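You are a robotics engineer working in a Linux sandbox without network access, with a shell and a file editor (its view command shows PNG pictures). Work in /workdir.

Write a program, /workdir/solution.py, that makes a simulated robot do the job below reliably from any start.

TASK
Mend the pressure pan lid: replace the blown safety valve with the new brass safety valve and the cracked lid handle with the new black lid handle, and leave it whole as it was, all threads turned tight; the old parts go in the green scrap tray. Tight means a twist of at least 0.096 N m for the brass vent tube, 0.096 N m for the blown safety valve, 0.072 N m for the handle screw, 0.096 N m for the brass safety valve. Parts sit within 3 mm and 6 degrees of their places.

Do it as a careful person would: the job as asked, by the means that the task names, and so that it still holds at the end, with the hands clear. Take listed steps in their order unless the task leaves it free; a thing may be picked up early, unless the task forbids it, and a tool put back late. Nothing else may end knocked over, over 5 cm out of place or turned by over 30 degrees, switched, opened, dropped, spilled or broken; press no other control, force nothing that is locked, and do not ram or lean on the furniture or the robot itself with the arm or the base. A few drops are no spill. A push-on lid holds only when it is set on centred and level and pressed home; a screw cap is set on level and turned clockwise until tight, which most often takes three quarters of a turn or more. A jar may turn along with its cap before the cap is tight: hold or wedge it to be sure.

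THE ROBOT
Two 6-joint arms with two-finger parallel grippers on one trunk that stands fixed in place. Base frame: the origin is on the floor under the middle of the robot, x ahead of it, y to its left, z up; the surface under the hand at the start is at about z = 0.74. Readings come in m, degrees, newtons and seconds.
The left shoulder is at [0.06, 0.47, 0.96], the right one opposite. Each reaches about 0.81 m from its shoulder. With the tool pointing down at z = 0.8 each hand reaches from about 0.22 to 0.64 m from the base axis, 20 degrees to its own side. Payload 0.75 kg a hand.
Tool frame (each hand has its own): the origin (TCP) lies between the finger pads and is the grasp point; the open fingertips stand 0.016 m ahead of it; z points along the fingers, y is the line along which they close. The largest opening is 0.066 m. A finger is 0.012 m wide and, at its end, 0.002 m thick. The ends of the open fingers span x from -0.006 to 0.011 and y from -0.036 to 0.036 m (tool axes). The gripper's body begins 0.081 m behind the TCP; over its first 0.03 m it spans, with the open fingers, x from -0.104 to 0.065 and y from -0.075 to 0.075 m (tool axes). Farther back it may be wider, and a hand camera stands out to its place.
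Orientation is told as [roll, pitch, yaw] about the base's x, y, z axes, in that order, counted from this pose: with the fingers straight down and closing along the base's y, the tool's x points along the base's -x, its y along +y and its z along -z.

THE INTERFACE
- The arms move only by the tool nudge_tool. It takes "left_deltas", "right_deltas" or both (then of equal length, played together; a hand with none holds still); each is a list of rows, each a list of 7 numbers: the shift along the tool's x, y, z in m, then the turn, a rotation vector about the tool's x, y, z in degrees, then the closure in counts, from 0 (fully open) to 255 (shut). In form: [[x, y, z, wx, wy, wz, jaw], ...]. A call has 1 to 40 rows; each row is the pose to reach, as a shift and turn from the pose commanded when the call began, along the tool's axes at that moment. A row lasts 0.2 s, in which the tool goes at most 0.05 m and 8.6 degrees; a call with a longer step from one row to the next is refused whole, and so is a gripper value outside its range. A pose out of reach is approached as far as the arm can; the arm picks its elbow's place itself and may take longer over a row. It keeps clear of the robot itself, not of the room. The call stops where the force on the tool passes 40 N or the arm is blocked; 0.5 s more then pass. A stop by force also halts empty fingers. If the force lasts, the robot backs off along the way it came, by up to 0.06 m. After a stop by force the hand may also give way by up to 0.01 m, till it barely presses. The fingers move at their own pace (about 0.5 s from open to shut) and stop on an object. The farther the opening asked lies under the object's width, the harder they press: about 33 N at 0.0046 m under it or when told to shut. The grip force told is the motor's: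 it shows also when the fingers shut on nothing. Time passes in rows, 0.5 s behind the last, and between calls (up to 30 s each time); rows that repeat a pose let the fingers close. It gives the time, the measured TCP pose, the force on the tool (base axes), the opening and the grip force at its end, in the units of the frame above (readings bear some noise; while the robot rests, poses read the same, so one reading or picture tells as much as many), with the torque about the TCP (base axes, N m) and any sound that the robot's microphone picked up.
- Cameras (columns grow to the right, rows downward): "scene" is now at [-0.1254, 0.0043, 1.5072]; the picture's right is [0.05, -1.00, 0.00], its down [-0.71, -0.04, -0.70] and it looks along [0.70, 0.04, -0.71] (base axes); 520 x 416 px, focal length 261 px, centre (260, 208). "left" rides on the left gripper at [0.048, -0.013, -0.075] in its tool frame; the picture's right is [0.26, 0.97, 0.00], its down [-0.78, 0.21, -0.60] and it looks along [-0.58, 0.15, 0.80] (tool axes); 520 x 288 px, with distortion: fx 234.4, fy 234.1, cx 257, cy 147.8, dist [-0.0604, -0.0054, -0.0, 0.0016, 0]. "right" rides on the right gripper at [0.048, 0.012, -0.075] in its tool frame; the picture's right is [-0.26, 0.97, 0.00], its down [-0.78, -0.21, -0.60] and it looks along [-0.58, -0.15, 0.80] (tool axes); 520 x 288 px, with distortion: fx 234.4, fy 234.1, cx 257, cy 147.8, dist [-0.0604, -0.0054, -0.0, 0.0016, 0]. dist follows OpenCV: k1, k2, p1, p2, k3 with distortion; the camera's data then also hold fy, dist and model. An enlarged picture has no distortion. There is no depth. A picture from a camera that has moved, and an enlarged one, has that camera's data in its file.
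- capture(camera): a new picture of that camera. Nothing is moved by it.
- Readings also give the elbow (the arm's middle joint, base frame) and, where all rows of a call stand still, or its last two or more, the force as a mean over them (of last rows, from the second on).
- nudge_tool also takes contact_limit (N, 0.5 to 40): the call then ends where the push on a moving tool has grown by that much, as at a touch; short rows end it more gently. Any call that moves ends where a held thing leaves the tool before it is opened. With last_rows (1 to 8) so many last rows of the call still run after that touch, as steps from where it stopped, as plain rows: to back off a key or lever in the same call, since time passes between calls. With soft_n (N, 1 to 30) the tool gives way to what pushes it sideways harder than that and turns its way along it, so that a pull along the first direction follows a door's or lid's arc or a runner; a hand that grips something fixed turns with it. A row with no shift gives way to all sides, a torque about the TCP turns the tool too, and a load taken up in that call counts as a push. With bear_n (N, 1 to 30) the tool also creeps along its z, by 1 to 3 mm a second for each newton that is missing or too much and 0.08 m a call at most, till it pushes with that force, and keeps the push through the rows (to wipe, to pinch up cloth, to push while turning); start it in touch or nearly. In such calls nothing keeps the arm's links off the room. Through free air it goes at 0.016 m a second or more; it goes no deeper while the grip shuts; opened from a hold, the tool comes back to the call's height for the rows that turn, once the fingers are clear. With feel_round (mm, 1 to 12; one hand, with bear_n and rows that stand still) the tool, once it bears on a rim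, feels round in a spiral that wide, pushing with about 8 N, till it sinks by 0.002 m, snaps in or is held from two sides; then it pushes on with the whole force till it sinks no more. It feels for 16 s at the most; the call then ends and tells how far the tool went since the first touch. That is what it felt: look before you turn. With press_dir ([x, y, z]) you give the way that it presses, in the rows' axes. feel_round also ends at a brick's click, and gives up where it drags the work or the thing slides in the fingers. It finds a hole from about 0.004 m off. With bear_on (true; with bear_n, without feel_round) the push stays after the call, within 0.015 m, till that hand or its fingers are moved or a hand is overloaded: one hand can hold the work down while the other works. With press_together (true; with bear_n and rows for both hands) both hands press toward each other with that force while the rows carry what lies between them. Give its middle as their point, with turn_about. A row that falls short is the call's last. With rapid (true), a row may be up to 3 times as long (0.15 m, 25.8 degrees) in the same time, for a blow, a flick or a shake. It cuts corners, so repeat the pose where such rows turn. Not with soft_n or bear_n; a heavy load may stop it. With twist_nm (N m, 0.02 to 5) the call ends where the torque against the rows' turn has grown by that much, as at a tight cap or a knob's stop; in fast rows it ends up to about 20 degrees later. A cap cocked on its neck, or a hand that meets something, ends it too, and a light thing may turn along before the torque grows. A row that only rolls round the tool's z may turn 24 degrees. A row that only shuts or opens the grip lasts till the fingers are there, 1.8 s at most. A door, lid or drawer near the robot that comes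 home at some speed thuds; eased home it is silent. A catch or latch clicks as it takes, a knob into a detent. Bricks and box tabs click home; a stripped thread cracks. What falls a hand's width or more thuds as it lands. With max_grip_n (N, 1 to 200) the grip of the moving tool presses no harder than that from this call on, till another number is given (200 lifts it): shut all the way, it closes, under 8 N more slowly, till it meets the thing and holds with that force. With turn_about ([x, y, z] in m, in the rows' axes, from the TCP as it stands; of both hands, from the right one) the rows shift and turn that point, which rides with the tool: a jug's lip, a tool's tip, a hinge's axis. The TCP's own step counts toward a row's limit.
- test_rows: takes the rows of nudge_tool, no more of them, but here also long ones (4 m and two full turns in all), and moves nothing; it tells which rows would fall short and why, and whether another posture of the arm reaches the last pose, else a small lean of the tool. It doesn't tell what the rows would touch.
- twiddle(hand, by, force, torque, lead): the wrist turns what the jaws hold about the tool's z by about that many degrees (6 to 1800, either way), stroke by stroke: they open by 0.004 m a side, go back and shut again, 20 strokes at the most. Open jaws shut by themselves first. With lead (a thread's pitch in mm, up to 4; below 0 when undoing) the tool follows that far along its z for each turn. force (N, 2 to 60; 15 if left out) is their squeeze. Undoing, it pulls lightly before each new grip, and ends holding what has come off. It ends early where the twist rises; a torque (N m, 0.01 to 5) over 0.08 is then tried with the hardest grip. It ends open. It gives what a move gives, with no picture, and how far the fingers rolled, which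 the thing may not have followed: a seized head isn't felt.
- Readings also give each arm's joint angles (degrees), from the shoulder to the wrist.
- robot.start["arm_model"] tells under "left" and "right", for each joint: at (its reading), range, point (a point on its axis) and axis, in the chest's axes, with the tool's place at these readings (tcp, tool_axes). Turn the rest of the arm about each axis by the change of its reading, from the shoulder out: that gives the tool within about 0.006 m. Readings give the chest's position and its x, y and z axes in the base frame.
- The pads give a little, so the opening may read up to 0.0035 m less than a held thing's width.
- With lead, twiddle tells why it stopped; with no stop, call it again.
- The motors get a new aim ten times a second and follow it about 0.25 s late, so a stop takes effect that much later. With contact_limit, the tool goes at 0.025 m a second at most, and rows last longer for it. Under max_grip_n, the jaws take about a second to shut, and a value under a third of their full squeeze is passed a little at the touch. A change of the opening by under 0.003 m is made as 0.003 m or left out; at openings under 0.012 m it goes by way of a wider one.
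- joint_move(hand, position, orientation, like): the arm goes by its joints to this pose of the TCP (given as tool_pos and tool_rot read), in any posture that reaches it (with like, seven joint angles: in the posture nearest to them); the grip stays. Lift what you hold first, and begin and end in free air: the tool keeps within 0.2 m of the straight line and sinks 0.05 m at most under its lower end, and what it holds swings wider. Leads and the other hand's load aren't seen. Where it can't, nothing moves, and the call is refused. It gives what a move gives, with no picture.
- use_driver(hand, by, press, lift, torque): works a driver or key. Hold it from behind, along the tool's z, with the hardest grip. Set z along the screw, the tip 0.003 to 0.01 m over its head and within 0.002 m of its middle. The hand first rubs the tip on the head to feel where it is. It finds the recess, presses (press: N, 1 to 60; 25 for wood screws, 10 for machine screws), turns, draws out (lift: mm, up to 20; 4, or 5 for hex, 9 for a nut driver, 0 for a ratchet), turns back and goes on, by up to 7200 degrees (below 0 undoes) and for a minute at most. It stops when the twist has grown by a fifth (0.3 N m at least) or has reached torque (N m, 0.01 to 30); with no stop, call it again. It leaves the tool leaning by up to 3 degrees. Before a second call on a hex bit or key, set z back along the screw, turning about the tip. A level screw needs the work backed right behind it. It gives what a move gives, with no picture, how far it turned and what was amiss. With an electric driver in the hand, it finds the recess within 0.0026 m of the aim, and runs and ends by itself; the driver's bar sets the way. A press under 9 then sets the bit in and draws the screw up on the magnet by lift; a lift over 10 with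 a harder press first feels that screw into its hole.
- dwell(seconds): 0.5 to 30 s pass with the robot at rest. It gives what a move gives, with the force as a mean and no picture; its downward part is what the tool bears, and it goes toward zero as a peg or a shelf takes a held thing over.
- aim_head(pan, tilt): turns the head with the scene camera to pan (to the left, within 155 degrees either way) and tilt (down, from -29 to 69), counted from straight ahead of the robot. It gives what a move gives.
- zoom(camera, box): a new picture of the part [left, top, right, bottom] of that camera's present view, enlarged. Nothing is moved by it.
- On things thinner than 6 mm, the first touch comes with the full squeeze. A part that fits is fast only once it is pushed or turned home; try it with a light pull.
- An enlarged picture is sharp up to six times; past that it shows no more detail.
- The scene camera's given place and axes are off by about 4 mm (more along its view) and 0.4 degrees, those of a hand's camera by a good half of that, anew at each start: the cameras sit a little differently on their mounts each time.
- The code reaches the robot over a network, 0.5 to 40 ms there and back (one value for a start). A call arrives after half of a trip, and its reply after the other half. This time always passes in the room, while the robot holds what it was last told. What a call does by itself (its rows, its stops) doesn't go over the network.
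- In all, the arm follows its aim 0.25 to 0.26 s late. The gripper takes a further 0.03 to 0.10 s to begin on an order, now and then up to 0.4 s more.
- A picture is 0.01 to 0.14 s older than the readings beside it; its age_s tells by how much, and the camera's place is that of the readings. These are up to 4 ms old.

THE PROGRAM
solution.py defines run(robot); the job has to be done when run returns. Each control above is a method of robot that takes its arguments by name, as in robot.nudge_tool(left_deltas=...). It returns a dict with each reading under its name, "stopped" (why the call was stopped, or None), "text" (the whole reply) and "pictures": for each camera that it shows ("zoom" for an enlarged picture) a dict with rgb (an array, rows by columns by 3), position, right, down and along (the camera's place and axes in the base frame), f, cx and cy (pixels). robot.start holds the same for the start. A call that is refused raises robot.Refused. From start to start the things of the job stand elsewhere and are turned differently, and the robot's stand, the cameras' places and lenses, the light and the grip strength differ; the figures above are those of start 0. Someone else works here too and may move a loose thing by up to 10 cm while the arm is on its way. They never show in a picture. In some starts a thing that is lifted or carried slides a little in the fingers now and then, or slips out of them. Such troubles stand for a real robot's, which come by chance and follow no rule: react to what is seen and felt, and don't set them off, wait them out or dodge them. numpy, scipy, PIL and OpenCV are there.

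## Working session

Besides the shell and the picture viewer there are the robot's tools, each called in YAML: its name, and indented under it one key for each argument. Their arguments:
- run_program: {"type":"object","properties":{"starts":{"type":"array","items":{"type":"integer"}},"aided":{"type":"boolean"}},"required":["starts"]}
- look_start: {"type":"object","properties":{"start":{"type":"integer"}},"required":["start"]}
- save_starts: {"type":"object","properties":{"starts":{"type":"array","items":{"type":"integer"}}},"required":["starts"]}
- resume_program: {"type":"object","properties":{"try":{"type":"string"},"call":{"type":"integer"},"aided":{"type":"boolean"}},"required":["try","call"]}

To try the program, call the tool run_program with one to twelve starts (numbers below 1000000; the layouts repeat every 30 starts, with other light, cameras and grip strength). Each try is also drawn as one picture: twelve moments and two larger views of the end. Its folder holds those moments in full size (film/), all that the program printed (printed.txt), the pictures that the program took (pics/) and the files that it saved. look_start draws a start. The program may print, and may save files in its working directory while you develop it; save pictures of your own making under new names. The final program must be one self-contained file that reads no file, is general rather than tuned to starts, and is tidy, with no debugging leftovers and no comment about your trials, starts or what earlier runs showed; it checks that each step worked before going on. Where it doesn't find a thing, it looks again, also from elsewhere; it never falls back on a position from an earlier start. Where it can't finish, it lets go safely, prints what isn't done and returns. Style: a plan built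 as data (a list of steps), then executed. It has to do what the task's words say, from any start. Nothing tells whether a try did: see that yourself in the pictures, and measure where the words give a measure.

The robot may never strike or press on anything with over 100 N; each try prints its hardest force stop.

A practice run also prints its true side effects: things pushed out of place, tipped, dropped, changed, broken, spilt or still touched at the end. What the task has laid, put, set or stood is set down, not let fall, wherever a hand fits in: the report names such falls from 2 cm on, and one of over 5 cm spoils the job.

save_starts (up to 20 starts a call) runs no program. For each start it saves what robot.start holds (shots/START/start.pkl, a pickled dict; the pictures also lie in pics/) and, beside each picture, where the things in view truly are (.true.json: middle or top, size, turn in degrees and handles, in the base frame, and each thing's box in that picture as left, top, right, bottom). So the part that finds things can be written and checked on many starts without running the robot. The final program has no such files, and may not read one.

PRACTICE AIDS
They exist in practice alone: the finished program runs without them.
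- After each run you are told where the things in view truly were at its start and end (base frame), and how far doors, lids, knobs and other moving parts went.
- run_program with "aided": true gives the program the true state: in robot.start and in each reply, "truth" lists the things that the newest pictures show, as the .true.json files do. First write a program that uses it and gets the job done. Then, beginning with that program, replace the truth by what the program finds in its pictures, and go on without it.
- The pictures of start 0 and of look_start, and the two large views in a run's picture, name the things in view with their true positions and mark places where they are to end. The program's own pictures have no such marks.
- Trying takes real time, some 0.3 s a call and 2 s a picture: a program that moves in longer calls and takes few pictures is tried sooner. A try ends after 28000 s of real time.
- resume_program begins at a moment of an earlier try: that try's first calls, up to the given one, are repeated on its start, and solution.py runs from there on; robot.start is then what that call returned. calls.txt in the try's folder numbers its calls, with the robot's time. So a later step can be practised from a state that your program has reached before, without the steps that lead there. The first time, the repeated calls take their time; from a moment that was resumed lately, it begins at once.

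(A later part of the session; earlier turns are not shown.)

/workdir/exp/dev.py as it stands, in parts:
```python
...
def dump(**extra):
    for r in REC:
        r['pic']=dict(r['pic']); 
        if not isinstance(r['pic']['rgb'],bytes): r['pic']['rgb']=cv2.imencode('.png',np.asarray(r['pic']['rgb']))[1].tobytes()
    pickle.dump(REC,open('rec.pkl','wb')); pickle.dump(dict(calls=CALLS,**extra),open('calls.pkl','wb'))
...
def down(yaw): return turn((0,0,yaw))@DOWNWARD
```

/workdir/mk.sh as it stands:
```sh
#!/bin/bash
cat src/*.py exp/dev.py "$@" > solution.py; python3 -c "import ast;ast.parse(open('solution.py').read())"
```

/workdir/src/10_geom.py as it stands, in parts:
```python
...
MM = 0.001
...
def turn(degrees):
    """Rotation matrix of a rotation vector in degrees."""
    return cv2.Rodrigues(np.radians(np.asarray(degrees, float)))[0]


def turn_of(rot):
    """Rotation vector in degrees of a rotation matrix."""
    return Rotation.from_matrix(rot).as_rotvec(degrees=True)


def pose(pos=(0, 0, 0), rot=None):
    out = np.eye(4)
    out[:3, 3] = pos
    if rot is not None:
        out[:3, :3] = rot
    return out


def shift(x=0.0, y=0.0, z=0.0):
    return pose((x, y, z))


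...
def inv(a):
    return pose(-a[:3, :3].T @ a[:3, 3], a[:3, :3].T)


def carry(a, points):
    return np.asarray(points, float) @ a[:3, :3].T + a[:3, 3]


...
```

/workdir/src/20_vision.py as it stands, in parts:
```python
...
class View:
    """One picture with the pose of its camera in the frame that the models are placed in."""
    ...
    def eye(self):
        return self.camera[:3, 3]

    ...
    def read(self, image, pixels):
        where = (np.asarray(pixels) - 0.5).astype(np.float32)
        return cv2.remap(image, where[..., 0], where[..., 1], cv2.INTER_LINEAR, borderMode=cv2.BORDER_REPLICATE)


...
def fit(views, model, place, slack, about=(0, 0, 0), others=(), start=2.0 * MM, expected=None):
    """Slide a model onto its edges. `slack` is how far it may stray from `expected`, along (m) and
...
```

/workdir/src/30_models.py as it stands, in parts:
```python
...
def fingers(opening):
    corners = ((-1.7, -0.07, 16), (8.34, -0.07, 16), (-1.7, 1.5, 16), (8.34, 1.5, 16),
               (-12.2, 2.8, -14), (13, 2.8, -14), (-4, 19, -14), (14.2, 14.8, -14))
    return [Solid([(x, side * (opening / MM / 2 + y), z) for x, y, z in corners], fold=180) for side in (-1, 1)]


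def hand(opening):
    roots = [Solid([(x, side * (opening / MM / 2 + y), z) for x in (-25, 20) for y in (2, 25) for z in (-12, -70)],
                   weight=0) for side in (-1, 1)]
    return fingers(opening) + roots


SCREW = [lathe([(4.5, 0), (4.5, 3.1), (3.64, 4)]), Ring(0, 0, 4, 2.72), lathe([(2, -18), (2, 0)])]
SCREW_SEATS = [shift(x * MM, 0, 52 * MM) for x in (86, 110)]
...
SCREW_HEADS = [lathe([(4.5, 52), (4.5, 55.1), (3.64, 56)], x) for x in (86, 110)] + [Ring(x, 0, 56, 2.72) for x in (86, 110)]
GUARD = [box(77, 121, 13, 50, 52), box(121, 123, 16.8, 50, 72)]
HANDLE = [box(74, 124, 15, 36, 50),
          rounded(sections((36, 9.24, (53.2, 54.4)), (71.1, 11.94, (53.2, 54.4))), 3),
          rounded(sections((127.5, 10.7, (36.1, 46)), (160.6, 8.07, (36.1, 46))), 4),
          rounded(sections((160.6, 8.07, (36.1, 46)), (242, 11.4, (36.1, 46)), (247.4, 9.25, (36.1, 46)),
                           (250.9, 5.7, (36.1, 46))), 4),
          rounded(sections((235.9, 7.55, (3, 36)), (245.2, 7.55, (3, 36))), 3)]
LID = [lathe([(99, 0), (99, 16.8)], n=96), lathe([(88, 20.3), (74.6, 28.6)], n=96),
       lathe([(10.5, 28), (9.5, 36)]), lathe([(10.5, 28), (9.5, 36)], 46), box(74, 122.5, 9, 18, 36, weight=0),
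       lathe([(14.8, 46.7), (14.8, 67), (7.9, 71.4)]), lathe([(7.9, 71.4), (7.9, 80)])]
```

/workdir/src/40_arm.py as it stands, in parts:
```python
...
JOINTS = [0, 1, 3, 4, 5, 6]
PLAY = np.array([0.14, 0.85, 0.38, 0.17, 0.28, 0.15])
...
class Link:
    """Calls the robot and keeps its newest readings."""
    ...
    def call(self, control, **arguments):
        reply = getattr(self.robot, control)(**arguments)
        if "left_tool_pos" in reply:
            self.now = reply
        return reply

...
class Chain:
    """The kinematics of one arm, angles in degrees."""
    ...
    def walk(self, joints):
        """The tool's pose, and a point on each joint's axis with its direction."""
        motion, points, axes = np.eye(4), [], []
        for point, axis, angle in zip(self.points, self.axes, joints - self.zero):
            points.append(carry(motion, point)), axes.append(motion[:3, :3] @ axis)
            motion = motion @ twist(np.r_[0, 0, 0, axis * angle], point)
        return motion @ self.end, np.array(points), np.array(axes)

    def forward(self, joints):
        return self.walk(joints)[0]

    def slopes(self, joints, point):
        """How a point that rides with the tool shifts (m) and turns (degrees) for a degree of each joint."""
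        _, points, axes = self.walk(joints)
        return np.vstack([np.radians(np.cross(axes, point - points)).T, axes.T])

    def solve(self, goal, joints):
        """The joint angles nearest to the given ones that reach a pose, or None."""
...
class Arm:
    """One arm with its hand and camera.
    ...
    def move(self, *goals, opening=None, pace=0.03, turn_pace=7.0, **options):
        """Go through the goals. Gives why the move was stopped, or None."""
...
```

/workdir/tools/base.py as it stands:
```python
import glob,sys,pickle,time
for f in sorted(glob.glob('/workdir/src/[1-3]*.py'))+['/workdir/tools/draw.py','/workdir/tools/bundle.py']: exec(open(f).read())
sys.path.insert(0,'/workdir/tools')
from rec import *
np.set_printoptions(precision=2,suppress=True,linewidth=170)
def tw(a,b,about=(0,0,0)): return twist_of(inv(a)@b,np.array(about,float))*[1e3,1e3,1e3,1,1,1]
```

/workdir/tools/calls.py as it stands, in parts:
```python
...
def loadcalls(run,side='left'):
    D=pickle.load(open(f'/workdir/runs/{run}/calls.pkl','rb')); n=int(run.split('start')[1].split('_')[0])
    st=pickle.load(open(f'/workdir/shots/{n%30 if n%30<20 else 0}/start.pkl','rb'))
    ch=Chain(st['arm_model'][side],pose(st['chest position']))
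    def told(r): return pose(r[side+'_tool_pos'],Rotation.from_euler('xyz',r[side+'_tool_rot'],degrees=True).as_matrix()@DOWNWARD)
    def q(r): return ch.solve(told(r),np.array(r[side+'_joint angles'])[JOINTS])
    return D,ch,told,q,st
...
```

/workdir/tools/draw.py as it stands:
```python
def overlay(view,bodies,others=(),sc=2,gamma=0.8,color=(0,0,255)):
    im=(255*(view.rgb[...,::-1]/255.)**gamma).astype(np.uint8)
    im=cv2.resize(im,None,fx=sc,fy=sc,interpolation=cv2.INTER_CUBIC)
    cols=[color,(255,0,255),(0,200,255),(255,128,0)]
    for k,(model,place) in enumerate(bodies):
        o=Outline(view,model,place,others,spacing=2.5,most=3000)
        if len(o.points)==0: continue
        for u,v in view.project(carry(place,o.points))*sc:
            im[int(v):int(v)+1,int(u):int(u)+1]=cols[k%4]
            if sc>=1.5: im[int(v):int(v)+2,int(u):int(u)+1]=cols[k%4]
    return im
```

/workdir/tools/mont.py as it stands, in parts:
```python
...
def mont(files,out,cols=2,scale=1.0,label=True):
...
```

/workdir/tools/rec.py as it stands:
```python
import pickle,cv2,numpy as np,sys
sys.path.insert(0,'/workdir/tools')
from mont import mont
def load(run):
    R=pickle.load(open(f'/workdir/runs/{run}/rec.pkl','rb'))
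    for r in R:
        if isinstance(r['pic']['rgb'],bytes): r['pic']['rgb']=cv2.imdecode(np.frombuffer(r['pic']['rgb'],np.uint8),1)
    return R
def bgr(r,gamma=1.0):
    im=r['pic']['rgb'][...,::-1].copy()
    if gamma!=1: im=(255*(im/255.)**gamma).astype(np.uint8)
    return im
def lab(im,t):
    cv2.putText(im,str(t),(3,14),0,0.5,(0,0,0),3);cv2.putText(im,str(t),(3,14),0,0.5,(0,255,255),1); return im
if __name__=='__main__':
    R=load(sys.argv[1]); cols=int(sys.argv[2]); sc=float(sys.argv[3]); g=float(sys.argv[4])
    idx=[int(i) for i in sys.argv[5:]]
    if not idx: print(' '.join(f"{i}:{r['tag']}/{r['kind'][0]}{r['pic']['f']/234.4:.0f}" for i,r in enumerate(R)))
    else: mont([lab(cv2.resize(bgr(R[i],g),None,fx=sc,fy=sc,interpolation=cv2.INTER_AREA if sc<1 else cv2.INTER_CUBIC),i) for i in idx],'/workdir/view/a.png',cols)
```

```bash
cd /workdir; cat > tools/an10.py <<'E'
exec(open('tools/calls.py').read().split("if __name__")[0])
for run in ('009_start5','008_start0','008_start5'):
    D=pickle.load(open(f'runs/{run}/log.pkl','rb')); st=D['start']
    ch=Chain(st['arm_model']['left'],pose(st['chest position'])); X=[];Y=[]
    for l in D['log']:
        q=ch.solve(pose(l['p'],l['R']),np.array(l['q'])[JOINTS]); qc=ch.solve(pose(l['cp'],l['cR']),q)
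        if qc is None or q is None: continue
        S=ch.slopes(q,l['p']); tau=np.degrees(S[:3].T@np.array(l['F']))+S[3:].T@np.array(l['T'])
        X.append(tau);Y.append(qc-q)
    X,Y=np.array(X),np.array(Y); print(run,len(X))
    for j in range(6):
        c=np.polyfit(Y[:,j],X[:,j],1); print(j,'Nm/deg %.2f off %.2f'%tuple(c),'res(deg) %.3f'%((X[:,j]-np.polyval(c,Y[:,j])).std()/abs(c[0])),'lag sd %.2f'%Y[:,j].std(),'tau range',np.percentile(X[:,j],[2,98]))
E
python3 tools/an10.py; python3 - <<'E'
import json,glob,numpy as np
for s in range(20):
    T={}
    for f in glob.glob(f'/workdir/shots/{s}/pics/*.true.json'):
        for t in json.load(open(f))['things']: T[t['name']]=t
    l=T['pressure pan lid']; y=np.radians(l['yaw']); ex=np.array([np.cos(y),np.sin(y)]); O=np.array(l['centre'][:2])-0.0115*ex
    d=lambda x,sg=1:round(float(np.linalg.norm(O+x*ex-[0.06,0.47*sg])),3)
    r=T.get('repair tray'); g=T.get('green scrap tray'); h=T['black lid handle']
    print(s,O.round(3),l['yaw'],'L:',d(.046),d(.086),d(.11),'R:',d(.15,-1),d(.22,-1),'handle',h['centre'][:2],h['yaw'],'scrap',g and g['centre'][:2],g and g['yaw'])
E
```

```text
009_start5 49
0 Nm/deg -0.98 off -0.07 res(deg) 0.203 lag sd 0.07 tau range [-0.44  0.42]
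1 Nm/deg -1.54 off -0.47 res(deg) 0.416 lag sd 0.53 tau range [-1.52  2.18]
2 Nm/deg -2.15 off 0.87 res(deg) 0.385 lag sd 0.34 tau range [-1.27  2.69]
3 Nm/deg -0.31 off 0.10 res(deg) 0.276 lag sd 0.14 tau range [-0.21  0.16]
4 Nm/deg -1.03 off -0.02 res(deg) 0.586 lag sd 0.21 tau range [-0.6   1.86]
5 Nm/deg 0.06 off 0.01 res(deg) 0.408 lag sd 0.06 tau range [-0.05  0.05]
008_start0 61
0 Nm/deg -0.38 off 0.04 res(deg) 0.779 lag sd 0.14 tau range [-0.74  0.62]
1 Nm/deg 0.02 off 0.30 res(deg) 58.111 lag sd 0.72 tau range [-1.31  1.68]
2 Nm/deg -2.68 off 1.18 res(deg) 0.688 lag sd 0.34 tau range [-3.71  3.26]
3 Nm/deg -0.27 off -0.01 res(deg) 0.387 lag sd 0.23 tau range [-0.3   0.22]
4 Nm/deg 0.82 off 0.12 res(deg) 1.982 lag sd 0.24 tau range [-3.05  2.26]
5 Nm/deg -0.03 off -0.00 res(deg) 0.764 lag sd 0.23 tau range [-0.05  0.05]
008_start5 61
0 Nm/deg -0.52 off -0.07 res(deg) 0.525 lag sd 0.18 tau range [-0.58  0.51]
1 Nm/deg -0.35 off 0.25 res(deg) 1.701 lag sd 0.67 tau range [-1.07  1.55]
2 Nm/deg -4.40 off 0.65 res(deg) 0.251 lag sd 0.32 tau range [-2.97  2.7 ]
3 Nm/deg -0.35 off 0.09 res(deg) 0.329 lag sd 0.20 tau range [-0.24  0.24]
4 Nm/deg 1.29 off 0.19 res(deg) 0.929 lag sd 0.24 tau range [-2.15  1.83]
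5 Nm/deg -0.06 off -0.01 res(deg) 0.570 lag sd 0.15 tau range [-0.07  0.06]
0 [0.437 0.14 ] -87.0 L: 0.534 0.564 0.583 R: 0.601 0.551 handle [0.442, 0.469] -2.0 scrap [0.463, -0.25] -79.0
1 [0.49  0.092] -119.0 L: 0.584 0.596 0.605 R: 0.559 0.491 handle [0.471, 0.443] 7.0 scrap [0.469, -0.243] -87.0
2 [0.454 0.113] -117.0 L: 0.546 0.56 0.57 R: 0.555 0.486 handle [0.456, 0.473] -3.0 scrap [0.442, -0.237] -82.0
3 [0.424 0.125] -57.0 L: 0.546 0.586 0.609 R: 0.647 0.634 handle [0.455, 0.471] -4.0 scrap [0.433, -0.207] -91.0
4 [0.449 0.076] -122.0 L: 0.566 0.58 0.589 R: 0.521 0.451 handle [0.512, 0.435] 2.0 scrap [0.53, -0.251] -89.0
5 [0.42  0.223] -87.0 L: 0.466 0.494 0.511 R: 0.657 0.602 handle [0.46, 0.572] -2.0 scrap [0.437, -0.151] -87.0
6 [0.471 0.091] -109.0 L: 0.579 0.599 0.612 R: 0.554 0.489 handle [0.429, 0.436] 6.0 scrap [0.426, -0.296] -94.0
7 [0.427 0.061] -119.0 L: 0.566 0.583 0.594 R: 0.496 0.427 handle [0.399, 0.408] 0.0 scrap [0.425, -0.293] -90.0
8 [0.401 0.221] -65.0 L: 0.463 0.499 0.521 R: 0.687 0.656 handle [0.442, 0.571] 6.0 scrap [0.472, -0.132] -90.0
9 [0.467 0.192] -70.0 L: 0.531 0.565 0.586 R: 0.694 0.663 handle [0.499, 0.513] -1.0 scrap [0.487, -0.151] -90.0
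10 [0.497 0.141] -92.0 L: 0.575 0.6 0.617 R: 0.632 0.581 handle [0.423, 0.472] 6.0 scrap [0.466, -0.228] -91.0
11 [0.474 0.165] -97.0 L: 0.538 0.561 0.576 R: 0.627 0.569 handle [0.539, 0.519] 1.0 scrap [0.545, -0.19] -90.0
12 [0.517 0.139] -126.0 L: 0.566 0.57 0.574 R: 0.612 0.542 handle [0.563, 0.482] 1.0 scrap [0.531, -0.251] -100.0
13 [0.416 0.103] -115.0 L: 0.529 0.547 0.56 R: 0.526 0.457 handle [0.458, 0.483] -3.0 scrap [0.449, -0.248] -89.0
14 [0.442 0.236] -104.0 L: 0.464 0.481 0.492 R: 0.659 0.592 handle [0.453, 0.579] -7.0 scrap [0.431, -0.152] -85.0
15 [0.496 0.22 ] -109.0 L: 0.513 0.525 0.534 R: 0.671 0.604 handle [0.495, 0.565] 0.0 scrap [0.504, -0.139] -84.0
16 [0.478 0.16 ] -102.0 L: 0.541 0.562 0.575 R: 0.619 0.558 handle [0.437, 0.525] -2.0 scrap [0.475, -0.191] -91.0
17 [0.415 0.13 ] -100.0 L: 0.518 0.544 0.56 R: 0.56 0.498 handle [0.46, 0.471] 0.0 scrap [0.478, -0.244] -98.0
18 [0.401 0.12 ] -106.0 L: 0.513 0.537 0.552 R: 0.537 0.471 handle [0.449, 0.469] 5.0 scrap [0.424, -0.234] -93.0
19 [0.445 0.138] -84.0 L: 0.542 0.574 0.593 R: 0.609 0.564 handle [0.446, 0.458] 1.0 scrap [0.448, -0.228] -92.0
```

```bash
cd /workdir; cat > tools/an10.py <<'E'
exec(open('tools/calls.py').read().split("if __name__")[0])
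for run in ('009_start5','008_start5','008_start0'):
    D=pickle.load(open(f'runs/{run}/log.pkl','rb')); st=D['start']
    ch=Chain(st['arm_model']['left'],pose(st['chest position'])); X=[];Y=[];Z=[]
    for l in D['log']:
        q=ch.solve(pose(l['p'],l['R']),np.array(l['q'])[JOINTS]); qc=ch.solve(pose(l['cp'],l['cR']),q)
        if qc is None or q is None: continue
        S=ch.slopes(q,l['p']); pts=ch.walk(q)[1]; Sw=ch.slopes(q,pts[4])
        X.append(np.r_[np.degrees(S[:3].T@np.array(l['F'])),S[3:].T@np.array(l['T'])]);Y.append(qc-q); Z.append(np.degrees(Sw[:3].T@np.array(l['F'])))
    X,Y,Z=np.array(X),np.array(Y),np.array(Z); print(run,len(X))
    for j in range(6):
        out=[]
        for A in (X[:,[j]],X[:,[6+j]],Z[:,[j]],X[:,[j,6+j]]):
            A=np.c_[A,np.ones(len(A))]; c=np.linalg.lstsq(A,Y[:,j],rcond=None)[0]; out.append(f'{c} res {(Y[:,j]-A@c).std():.3f}')
        print(j,'sd %.2f'%Y[:,j].std(),' | '.join(out))
    if run=='009_start5':
        for x,y in list(zip(X,Y))[:24]: print(y,x[:3],x[6:])
E
python3 tools/an10.py
```

```text
009_start5 49
0 sd 0.07 [-0.09 -0.08] res 0.064 | [-0.69 -0.08] res 0.065 | [-0.09 -0.08] res 0.064 | [-0.09 -0.71 -0.08] res 0.062
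1 sd 0.53 [-0.37 -0.25] res 0.320 | [ 2.17 -0.26] res 0.416 | [-0.43 -0.37] res 0.144 | [-0.34  0.36 -0.26] res 0.317
2 sd 0.34 [-0.2   0.35] res 0.251 | [0.85 0.27] res 0.317 | [-0.36  0.28] res 0.212 | [-0.19  0.2   0.33] res 0.249
3 sd 0.14 [-0.27  0.36] res 0.133 | [-1.58  0.34] res 0.111 | [7.91 0.36] res 0.135 | [-0.28 -1.58  0.34] res 0.108
4 sd 0.21 [-0.06 -0.29] res 0.203 | [-0.89 -0.25] res 0.155 | [ 0.   -0.31] res 0.207 | [-0.07 -0.91 -0.23] res 0.149
5 sd 0.06 [39.1  -0.22] res 0.062 | [ 0.37 -0.22] res 0.062 | [73.41 -0.22] res 0.062 | [67.06  0.57 -0.22] res 0.061
[ 0.2   0.25 -0.35  0.23 -0.25 -0.29] [-0.07  0.62  2.58] [ 0.    0.17  0.17  0.04  0.17 -0.  ]
[ 0.08  0.21 -0.27  0.38 -0.29 -0.26] [-0.42  0.4   2.34] [-0.02  0.13  0.13  0.1   0.13  0.02]
[ 0.07  0.15 -0.16  0.38 -0.34 -0.27] [-0.13  0.49  2.54] [-0.03  0.15  0.15  0.05  0.15  0.03]
[ 0.04  0.18 -0.18  0.46 -0.27 -0.32] [-0.34  0.83  2.28] [-0.05  0.14  0.14  0.06  0.14  0.05]
[ 0.07  0.2  -0.22  0.38 -0.19 -0.27] [0.16 0.17 1.94] [-0.03  0.15  0.15  0.07  0.15  0.03]
[-0.05 -1.58  0.02  0.39 -0.07 -0.27] [-0.18  2.41  0.99] [-0.03 -0.19 -0.19  0.03 -0.19  0.03]
[-0.05  0.15  0.66  0.45 -0.38 -0.2 ] [ 0.28 -1.01 -0.89] [ 0.01  0.19  0.19  0.03  0.19 -0.01]
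[-0.04 -1.06 -0.92  0.4   0.36 -0.16] [-0.07  1.99  0.66] [-0.03 -0.17 -0.17  0.04 -0.17  0.03]
[-0.03  0.36  0.24  0.37 -0.24 -0.16] [-0.03 -1.44 -1.14] [ 0.02  0.18  0.18 -0.06  0.18 -0.02]
[-0.05 -1.62 -0.05  0.39  0.04 -0.17] [0.28 2.1  0.7 ] [ 0.04 -0.13 -0.13 -0.04 -0.13 -0.04]
[-0.03  0.26  0.62  0.37 -0.52 -0.16] [-0.09 -1.74 -1.35] [ 0.02  0.22  0.22 -0.04  0.22 -0.02]
[-0.08 -1.6   0.01  0.39 -0.03 -0.19] [-0.51  1.81  0.56] [ 0.01 -0.18 -0.18 -0.05 -0.18 -0.01]
[-0.09  0.04  0.96  0.37 -0.63 -0.22] [ 0.05 -1.49 -1.  ] [-0.01  0.18  0.18 -0.    0.18  0.01]
[-0.06 -1.62 -0.    0.39  0.   -0.18] [-0.34  1.72  0.53] [-0.01 -0.17 -0.17 -0.05 -0.17  0.01]
[-0.1   0.05  0.85  0.37 -0.54 -0.23] [-0.39 -1.17 -0.88] [ 0.04  0.17  0.17 -0.05  0.17 -0.04]
[-0.08 -1.53 -0.01  0.39 -0.08 -0.2 ] [-0.04  2.35  0.93] [ 0.01 -0.17 -0.17 -0.03 -0.17 -0.01]
[-0.12  0.15  0.65  0.37 -0.43 -0.26] [-0.12 -1.22 -1.07] [ 0.03  0.16  0.16 -0.04  0.16 -0.03]
[-0.11  0.2   0.44  0.37 -0.28 -0.25] [-0.05 -1.17 -0.55] [ 0.02  0.15  0.15 -0.02  0.15 -0.02]
[-0.09  0.08  0.55  0.3  -0.35 -0.2 ] [ 0.05 -0.97 -0.41] [ 0.04  0.17  0.17 -0.06  0.17 -0.04]
[-0.11  0.12  0.53  0.38 -0.43 -0.25] [-0.06 -1.41 -1.17] [ 0.03  0.2   0.2  -0.07  0.2  -0.03]
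[-0.13  0.18  0.51  0.38 -0.47 -0.26] [ 0.14 -1.65 -0.99] [ 0.06  0.17  0.17 -0.03  0.17 -0.06]
[-0.11  0.13  0.65  0.38 -0.57 -0.24] [ 0.18 -1.3  -0.56] [-0.01  0.19  0.19 -0.04  0.19  0.01]
[-0.12  0.1   0.57  0.37 -0.31 -0.26] [ 0.19 -1.21 -0.86] [-0.01  0.22  0.22 -0.04  0.22  0.01]
[-0.11  0.08  0.65  0.38 -0.51 -0.25] [ 0.11 -1.   -0.39] [ 0.    0.18  0.18 -0.    0.18 -0.  ]
008_start5 61
0 sd 0.18 [-0.22 -0.11] res 0.166 | [ 2.83 -0.12] res 0.151 | [-0.22 -0.11] res 0.167 | [-0.11  2.43 -0.12] res 0.148
1 sd 0.67 [-0.29 -0.42] res 0.648 | [-1.72 -0.57] res 0.627 | [-0.5  -0.34] res 0.197 | [-0.37 -2.   -0.41] res 0.581
2 sd 0.32 [-0.13  0.12] res 0.204 | [0.28 0.09] res 0.318 | [-0.38  0.18] res 0.212 | [-0.16 -0.62  0.12] res 0.188
3 sd 0.20 [-0.5   0.26] res 0.193 | [-2.61  0.27] res 0.139 | [885.08   0.28] res 0.196 | [-0.18 -2.52  0.27] res 0.137
4 sd 0.24 [ 0.06 -0.13] res 0.232 | [-0.84 -0.14] res 0.211 | [ 0.   -0.13] res 0.243 | [ 0.02 -0.77 -0.14] res 0.210
5 sd 0.15 [71.33 -0.13] res 0.149 | [-1.18 -0.13] res 0.147 | [130.21  -0.13] res 0.150 | [36.66 -0.96 -0.13] res 0.146
008_start0 61
0 sd 0.14 [-0.08  0.01] res 0.135 | [0.79 0.01] res 0.136 | [-0.07  0.01] res 0.136 | [-0.07  0.66  0.01] res 0.134
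1 sd 0.72 [ 0.06 -0.67] res 0.718 | [-1.9  -0.66] res 0.653 | [-0.5  -0.46] res 0.196 | [-0.16 -2.45 -0.61] res 0.640
2 sd 0.34 [-0.07  0.42] res 0.306 | [0.27 0.42] res 0.337 | [-0.3   0.46] res 0.294 | [-0.1  -0.67  0.42] res 0.296
3 sd 0.23 [-0.25 -0.07] res 0.224 | [-2.3 -0.1] res 0.158 | [493.37  -0.06] res 0.212 | [-0.32 -2.32 -0.09] res 0.155
4 sd 0.24 [ 0.02 -0.26] res 0.241 | [-0.46 -0.26] res 0.232 | [ 0.   -0.26] res 0.244 | [-0.01 -0.56 -0.26] res 0.231
5 sd 0.23 [375.59   0.02] res 0.204 | [-2.51  0.02] res 0.223 | [-503.2     0.02] res 0.211 | [341.81  -0.8    0.02] res 0.203
```

```bash
cd /workdir; cat > exp/e10.py <<'E'
def run(robot):
  try:
    link=Link(robot); a=Arm(link,'left'); rng=np.random.default_rng(1)
    a.move(pose((0.42,0.12,0.90),down(-87)))
    def step(d,hold=2,pre=None):
        q=a.joints; back=inv(a.chain.forward(q))
        aims=([] if pre is None else [q+p for p in pre])+[q+d]*(1+hold)
        rows=[]
        for aim in aims:
            s=back@a.chain.forward(aim); rows.append([float(x) for x in (*s[:3,3],*turn_of(s[:3,:3]),a.jaw)])
        link.call('nudge_tool',left_deltas=rows); a.read()
    for j in range(6):
        TAG[0]=f'j{j}'; e=np.eye(6)[j]; u=0.05 if j!=1 else 0.15
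        for s in [4]*2+[1]*8+[-1]*22+[2]*10: step(e*s*u)
    TAG[0]='rand'
    for i in range(40): step(rng.normal(size=6)*PLAY*0.7)
    TAG[0]='shake'
    for i in range(4):
        step(PLAY*3*(-1)**i)
        for k in range(3):
            rows=[[0,0,0,0,0,0,j] for j in (200,255)*4]; link.call('nudge_tool',left_deltas=rows); a.read()
  finally: dump()
E
./mk.sh exp/common.py exp/e10.py
```

```text
(no output)
```

run_program:
  starts: [5]
  aided: true

```text
start 5: the program ran to its end; ended at 378 s after 309 calls; force stops 0; side effects: none; picture: runs/013_start5/film.png
truly, at the start (base frame, m): pressure pan lid middle [0.421, 0.212, 0.76], turned -87.0 degrees; black lid handle middle [0.46, 0.572, 0.773], turned -2.0 degrees; steel hand guard middle [0.425, 0.124, 0.801], turned -87.0 degrees; brass vent tube middle [0.42, 0.224, 0.787], turned -87.0 degrees; small whistle weight middle [0.42, 0.224, 0.802], turned -87.0 degrees; brass safety valve middle [0.311, 0.43, 0.753], turned -100.0 degrees; handle screw middle [0.424, 0.138, 0.785], turned -87.0 degrees; handle screw middle [0.425, 0.114, 0.785], turned -87.0 degrees; blown safety valve middle [0.422, 0.178, 0.779], turned -87.0 degrees; cracked lid handle middle [0.427, 0.08, 0.769], turned -87.0 degrees; scrap tray top [0.437, -0.151, 0.744], turned -87.0 degrees; green scrap tray middle [0.437, -0.151, 0.755], turned -87.0 degrees; cross screwdriver middle [0.456, 0.445, 0.759], turned -2.0 degrees; repair tray middle [0.458, 0.507, 0.76], turned -92.0 degrees
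truly, at the end (base frame, m): pressure pan lid middle [0.421, 0.212, 0.76], turned -87.0 degrees; black lid handle middle [0.46, 0.572, 0.773], turned -2.0 degrees; steel hand guard middle [0.425, 0.124, 0.801], turned -87.0 degrees; brass vent tube middle [0.42, 0.224, 0.787], turned -87.0 degrees; small whistle weight middle [0.42, 0.224, 0.802], turned -87.0 degrees; brass safety valve middle [0.311, 0.43, 0.753], turned -100.0 degrees; handle screw middle [0.424, 0.138, 0.785], turned -87.0 degrees; handle screw middle [0.425, 0.114, 0.785], turned -87.0 degrees; blown safety valve middle [0.422, 0.178, 0.779], turned -87.0 degrees; cracked lid handle middle [0.427, 0.08, 0.769], turned -87.0 degrees; scrap tray top [0.437, -0.151, 0.744], turned -87.0 degrees; green scrap tray middle [0.437, -0.151, 0.755], turned -87.0 degrees; pan lid leaflet middle [0.782, 0.138, 0.873], turned -95.0 degrees; cross screwdriver middle [0.456, 0.445, 0.759], turned -2.0 degrees; repair tray middle [0.458, 0.507, 0.76], turned -92.0 degrees
```

```bash
cd /workdir; cat > tools/an11.py <<'E'
exec(open('tools/calls.py').read().split("if __name__")[0])
D,ch,told,q,st=loadcalls(sys.argv[1]); prev=st; C=told(st); L=[]
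for c in D['calls']:
    r=c['reply']; w=np.array(c['args']['left_deltas'][-1]); C=C@pose(w[:3],turn(w[3:6])); qm=q(r); qc=ch.solve(C,qm)
    pts=ch.walk(qm)[1]; Sw=ch.slopes(qm,pts[4]); F=np.array(r.get('left_mean force',r['left_wrist_force'])); T=np.array(r['left_torque'])
    tau=np.r_[np.degrees(Sw[:3,:3].T@F),Sw[3:,3:].T@T]
    L.append((c['tag'],qc,qm,tau,np.array(r['left_joint angles'])[JOINTS]))
for j in range(6):
    S=[l for l in L if l[0]==f'j{j}']; c0=S[0][1][j]
    print(j,'cmd ',' '.join('%3d'%round(100*(l[1][j]-c0)) for l in S)); print('  meas',' '.join('%3d'%round(100*(l[2][j]-c0)) for l in S)); print('  tau ',' '.join('%3d'%round(100*(l[3][j])) for l in S))
    S=L[1:]; y=np.array([l[1][j]-l[2][j] for l in S]); x=np.array([l[3][j] for l in S]); c=np.polyfit(x,y,1); print('  fit',c,(y-np.polyval(c,x)).std().round(3),y.std().round(3),'quant',abs(np.mean([np.exp(2j*np.pi*l[2][j]/(360/4096)) for l in L[-60:]])).round(2))
for l in L[-16:]: print(l[1]-l[2],l[3])
E
python3 tools/an11.py 013_start5
```

```text
0 cmd    0  20  25  30  35  40  45  50  55  60  55  50  45  40  35  30  25  20  15  10   5   0  -5 -10 -15 -20 -25 -30 -35 -40 -45 -50 -40 -30 -20 -10   0  10  20  30  40  50
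  meas   3  21  22  22  20  20  36  37  47  47  45  45  48  49  49  49  48  48  48  33  32  32  30  21  21  13  11  11  -6  -7  -8 -24 -24 -21 -22 -21  -9  -1  11  21  35  36
  tau  -10   6  -6 -13   4 -27 -16 -20  -7 -14 -23  -3   0  -5   0   0  11   9  15  25   1  18   6  14  19   7  -3  -2  -5   9  15   5  -6  11 -24 -16  -5   5 -13 -14 -11  11
  fit [-0.21  0.05] 0.127 0.129 quant 0.09
1 cmd    0  60  75  90 105 120 136 151 166 181 166 151 136 121 105  90  75  60  45  30  15   0 -16 -31 -46 -61 -76 -91 -107 -122 -137 -152 -122 -91 -61 -31  -1  29  59  89 119 150
  meas   9  56  57 107 107 134 153 154 171 171 172 170 179 179 176 170 176 169 169 167 167 164 161 152 151 128 128 119  56  54  37  24  21  21  18  18  20  35  38 109 110 135
  tau  -98 -147 -127 -105 -116 -113 -119 -101 -105 -101 -93 -57 -26   0   5  21  83 109 147 180 219 210 226 203 225 239 223 269 213 268 254 232 201  97  60 -28 -77 -124 -133 -117 -126 -123
  fit [-0.44 -0.56] 0.145 0.448 quant 0.02
2 cmd    0  20  25  30  35  40  45  50  55  60  55  50  45  40  35  30  25  20  15  10   5   1  -4  -9 -14 -19 -24 -29 -34 -39 -43 -48 -38 -29 -19  -9   1  11  21  31  41  50
  meas -23 -22 -21 -24 -27 -20   3  -2  -9  -6   1  -1   7   2   3  -1  -6 -12 -52 -58 -63 -70 -68 -70 -83 -89 -135 -139 -144 -157 -138 -135 -134 -121 -103 -75 -72 -56 -56 -39 -29 -23
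  tau  -82  21 -16 -37 -68 -79 -90  32  40 -27 -53 -49  58   8  17  81  81  91  98  92  86  16  51  48  93  79  71  24  35  83 -65 -35 -21 -92 -97 -39 -64  19  43 -83 -86 -71
  fit [-0.06  0.53] 0.193 0.195 quant 0.05
3 cmd    0  20  25  30  35  40  45  50  55  60  55  50  45  40  35  30  25  20  15  10   5   0  -5 -10 -15 -20 -25 -30 -35 -40 -45 -50 -40 -30 -20 -10   0  10  20  30  40  50
  meas -26 -25 -25 -25  34  34  34  34  34  34  34  34  34  34  34  34   5   5  -1  -9  -9  -9  -9  -9  -9 -39 -39 -46 -46 -46 -46 -46 -46 -46 -46 -46 -46 -39 -39  20  20  20
  tau   -7 -11  -6  -6  -3  -6  -6  -9  -7  -6  -4  -6  -5  -5  -7  -2   7   5   4   8   4   4   5   6   5   8   9   4   9   7   8   5   1   5   0   5   4 -10  -6  -7  -8  -7
  fit [0.08 0.23] 0.133 0.133 quant 0.12
4 cmd    0  20  25  30  35  40  45  50  55  60  55  50  45  40  35  30  25  20  15  10   5   0  -5 -10 -15 -20 -25 -30 -35 -40 -45 -50 -40 -30 -20 -10   0  10  20  30  40  50
  meas   7   4  21  19  17  15  29  27  27  93  96 100  60  58  60  59  61  64  66  57  69  70  36  36  34  34  11   8  18  17  17  16  16  16  16  13  19  17  27  45  55  54
  tau   10 -12 -21 -16  -6  -9 -21 -18 -18 -18 -18  -6  20 -10 -10  -6 -19 -18 -15 -20 -18 -16  20  11  11  15  19   1   2  -1   5   2   0   5  -3   3 -18 -18 -21 -18 -15 -19
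  fit [-0.16 -0.38] 0.235 0.236 quant 0.14
5 cmd    0  20  25  30  35  40  45  50  55  60  55  50  45  40  35  30  25  20  15  10   5   0  -5 -10 -15 -20 -25 -30 -35 -40 -45 -50 -40 -30 -20 -10   0  10  20  30  40  50
  meas -18 -19 -15 -15  13  13  13  13  22  22  22  22  21  21  21  21  26  21  21  21  20 -16 -16 -16 -16 -16 -15 -18 -18 -18 -18 -18 -18 -18 -18 -18 -18 -18  10  10  10  14
  tau   -1  -4   0   0   1  -2  -4   1   0   0  -2   0   3  -2  -5  -2  -1   1   0  -2  -1   1   5   4   0   1   0   2   2   0   1   1   2  -1   5   3   2   2   0  -2   3  -7
  fit [-0.33  0.04] 0.148 0.148 quant 0.08
[ 0.45 -0.06  0.72  0.11 -0.17  0.54] [-0.05 -0.76 -0.54 -0.03 -0.13  0.  ]
[ 0.33 -0.14  0.26  0.01 -0.1   0.15] [-0.14 -0.79 -0.22  0.03  0.16 -0.  ]
[ 0.32 -0.18  0.24  0.01 -0.05  0.15] [-0.09 -0.82 -0.22 -0.04  0.19 -0.01]
[ 0.35 -0.2   0.25  0.01 -0.03  0.17] [-0.04 -0.59 -0.05  0.   -0.03 -0.  ]
[-0.09 -1.53 -0.19  0.18 -0.41 -0.31] [0.16 1.96 0.79 0.09 0.18 0.05]
[-0.   -1.2  -0.01  0.12 -0.16  0.08] [ 0.13  1.85  0.81 -0.   -0.16  0.03]
[-0.01 -1.09  0.04  0.13 -0.18  0.06] [ 0.07  1.51  0.72 -0.    0.02 -0.04]
[ 0.04 -1.01  0.02  0.06  0.12  0.22] [ 0.07  1.36  0.07 -0.02  0.13 -0.01]
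[ 0.39  0.22  0.47  0.4  -0.06  0.1 ] [-0.04 -0.89 -0.58 -0.08 -0.13 -0.02]
[ 0.37  0.08  0.23  0.24 -0.09  0.03] [-0.15 -0.87 -0.32  0.04 -0.18 -0.03]
[ 0.32 -0.04  0.12  0.29 -0.21 -0.13] [-0.07 -0.91  0.01  0.03  0.09 -0.03]
[ 0.34 -0.05  0.06  0.22 -0.08  0.11] [-0.18 -0.63 -0.38  0.01  0.09 -0.03]
[-0.06 -1.58  0.15  0.12 -0.36 -0.26] [ 0.18  2.15  0.68  0.04  0.18 -0.  ]
[ 0.   -1.35  0.36  0.13 -0.09  0.08] [ 0.08  2.13  0.01  0.03 -0.    0.02]
[ 0.02 -1.14  0.11  0.14  0.08  0.1 ] [ 0.04  1.94 -0.3   0.07  0.16  0.02]
[ 0.03 -1.08  0.08  0.14  0.05  0.11] [-0.    1.72 -0.56  0.05  0.18  0.03]
```

```bash
cd /workdir; cat > tools/an12.py <<'E'
exec(open('tools/base.py').read())
R=load('011_start5'); L=R[10]['L']; about=np.array([0.098,0,0.052]); M=LID+HANDLE+GUARD
for i in (9,11,15,19,23,27,31,35,37):
    V=[View(R[k]['pic'],R[k]['frame']) for k in (i,i+1)]; T=R[i]['tool']; o=[(hand(R[i]['read']['left_opening']),T,0.002)]
    f=fit(V,M+SCREW_HEADS[1::2],L,[0.01]*3+[1]*3,about,o)
    g=max((fit(V[1:],SCREW,f.place@SCREW_SEATS[0]@shift(z=z*MM),[0.0002,0.0002,0.005,0.1,0.1,0.01],(0,0,0.002),o,start=MM) for z in (0,2,4)),key=lambda f:f.score)
    print(i,round(f.score,2),'seat in tool',carry(inv(T)@f.place,(0.086,0,0.052))*1e3,round(g.score,2),tw(f.place@SCREW_SEATS[0],g.place)[:3])
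mont([overlay(V[1],[(M,f.place),(SCREW,g.place),(fingers(R[i]['read']['left_opening']),T)],sc=2)],'view/a.png',1)
E
python3 tools/an12.py
```

```text
9 0.73 seat in tool [ 0.54  0.48 16.54] 0.77 [-0.07 -0.01 -0.16]
11 0.65 seat in tool [-0.79  0.96 16.62] 0.54 [-0.26  0.26 -1.14]
15 0.63 seat in tool [-0.74 -0.41 16.89] 0.65 [-0.14  0.2  -0.87]
19 0.61 seat in tool [-0.3  -0.25 17.25] 0.68 [-0.22  0.43  0.11]
23 0.61 seat in tool [-1.05 -1.22 16.72] 0.72 [-0.13  0.26  0.78]
27 0.63 seat in tool [-0.27 -1.87 16.92] 0.7 [-0.16  0.41  1.48]
31 0.6 seat in tool [-1.04 -1.43 17.03] 0.7 [-0.13  0.31  2.37]
35 0.61 seat in tool [-0.54 -0.9  16.97] 0.66 [-0.03 -0.02  2.65]
37 0.62 seat in tool [-0.57 -0.41 16.69] 0.65 [-0.04  0.04  2.52]
```

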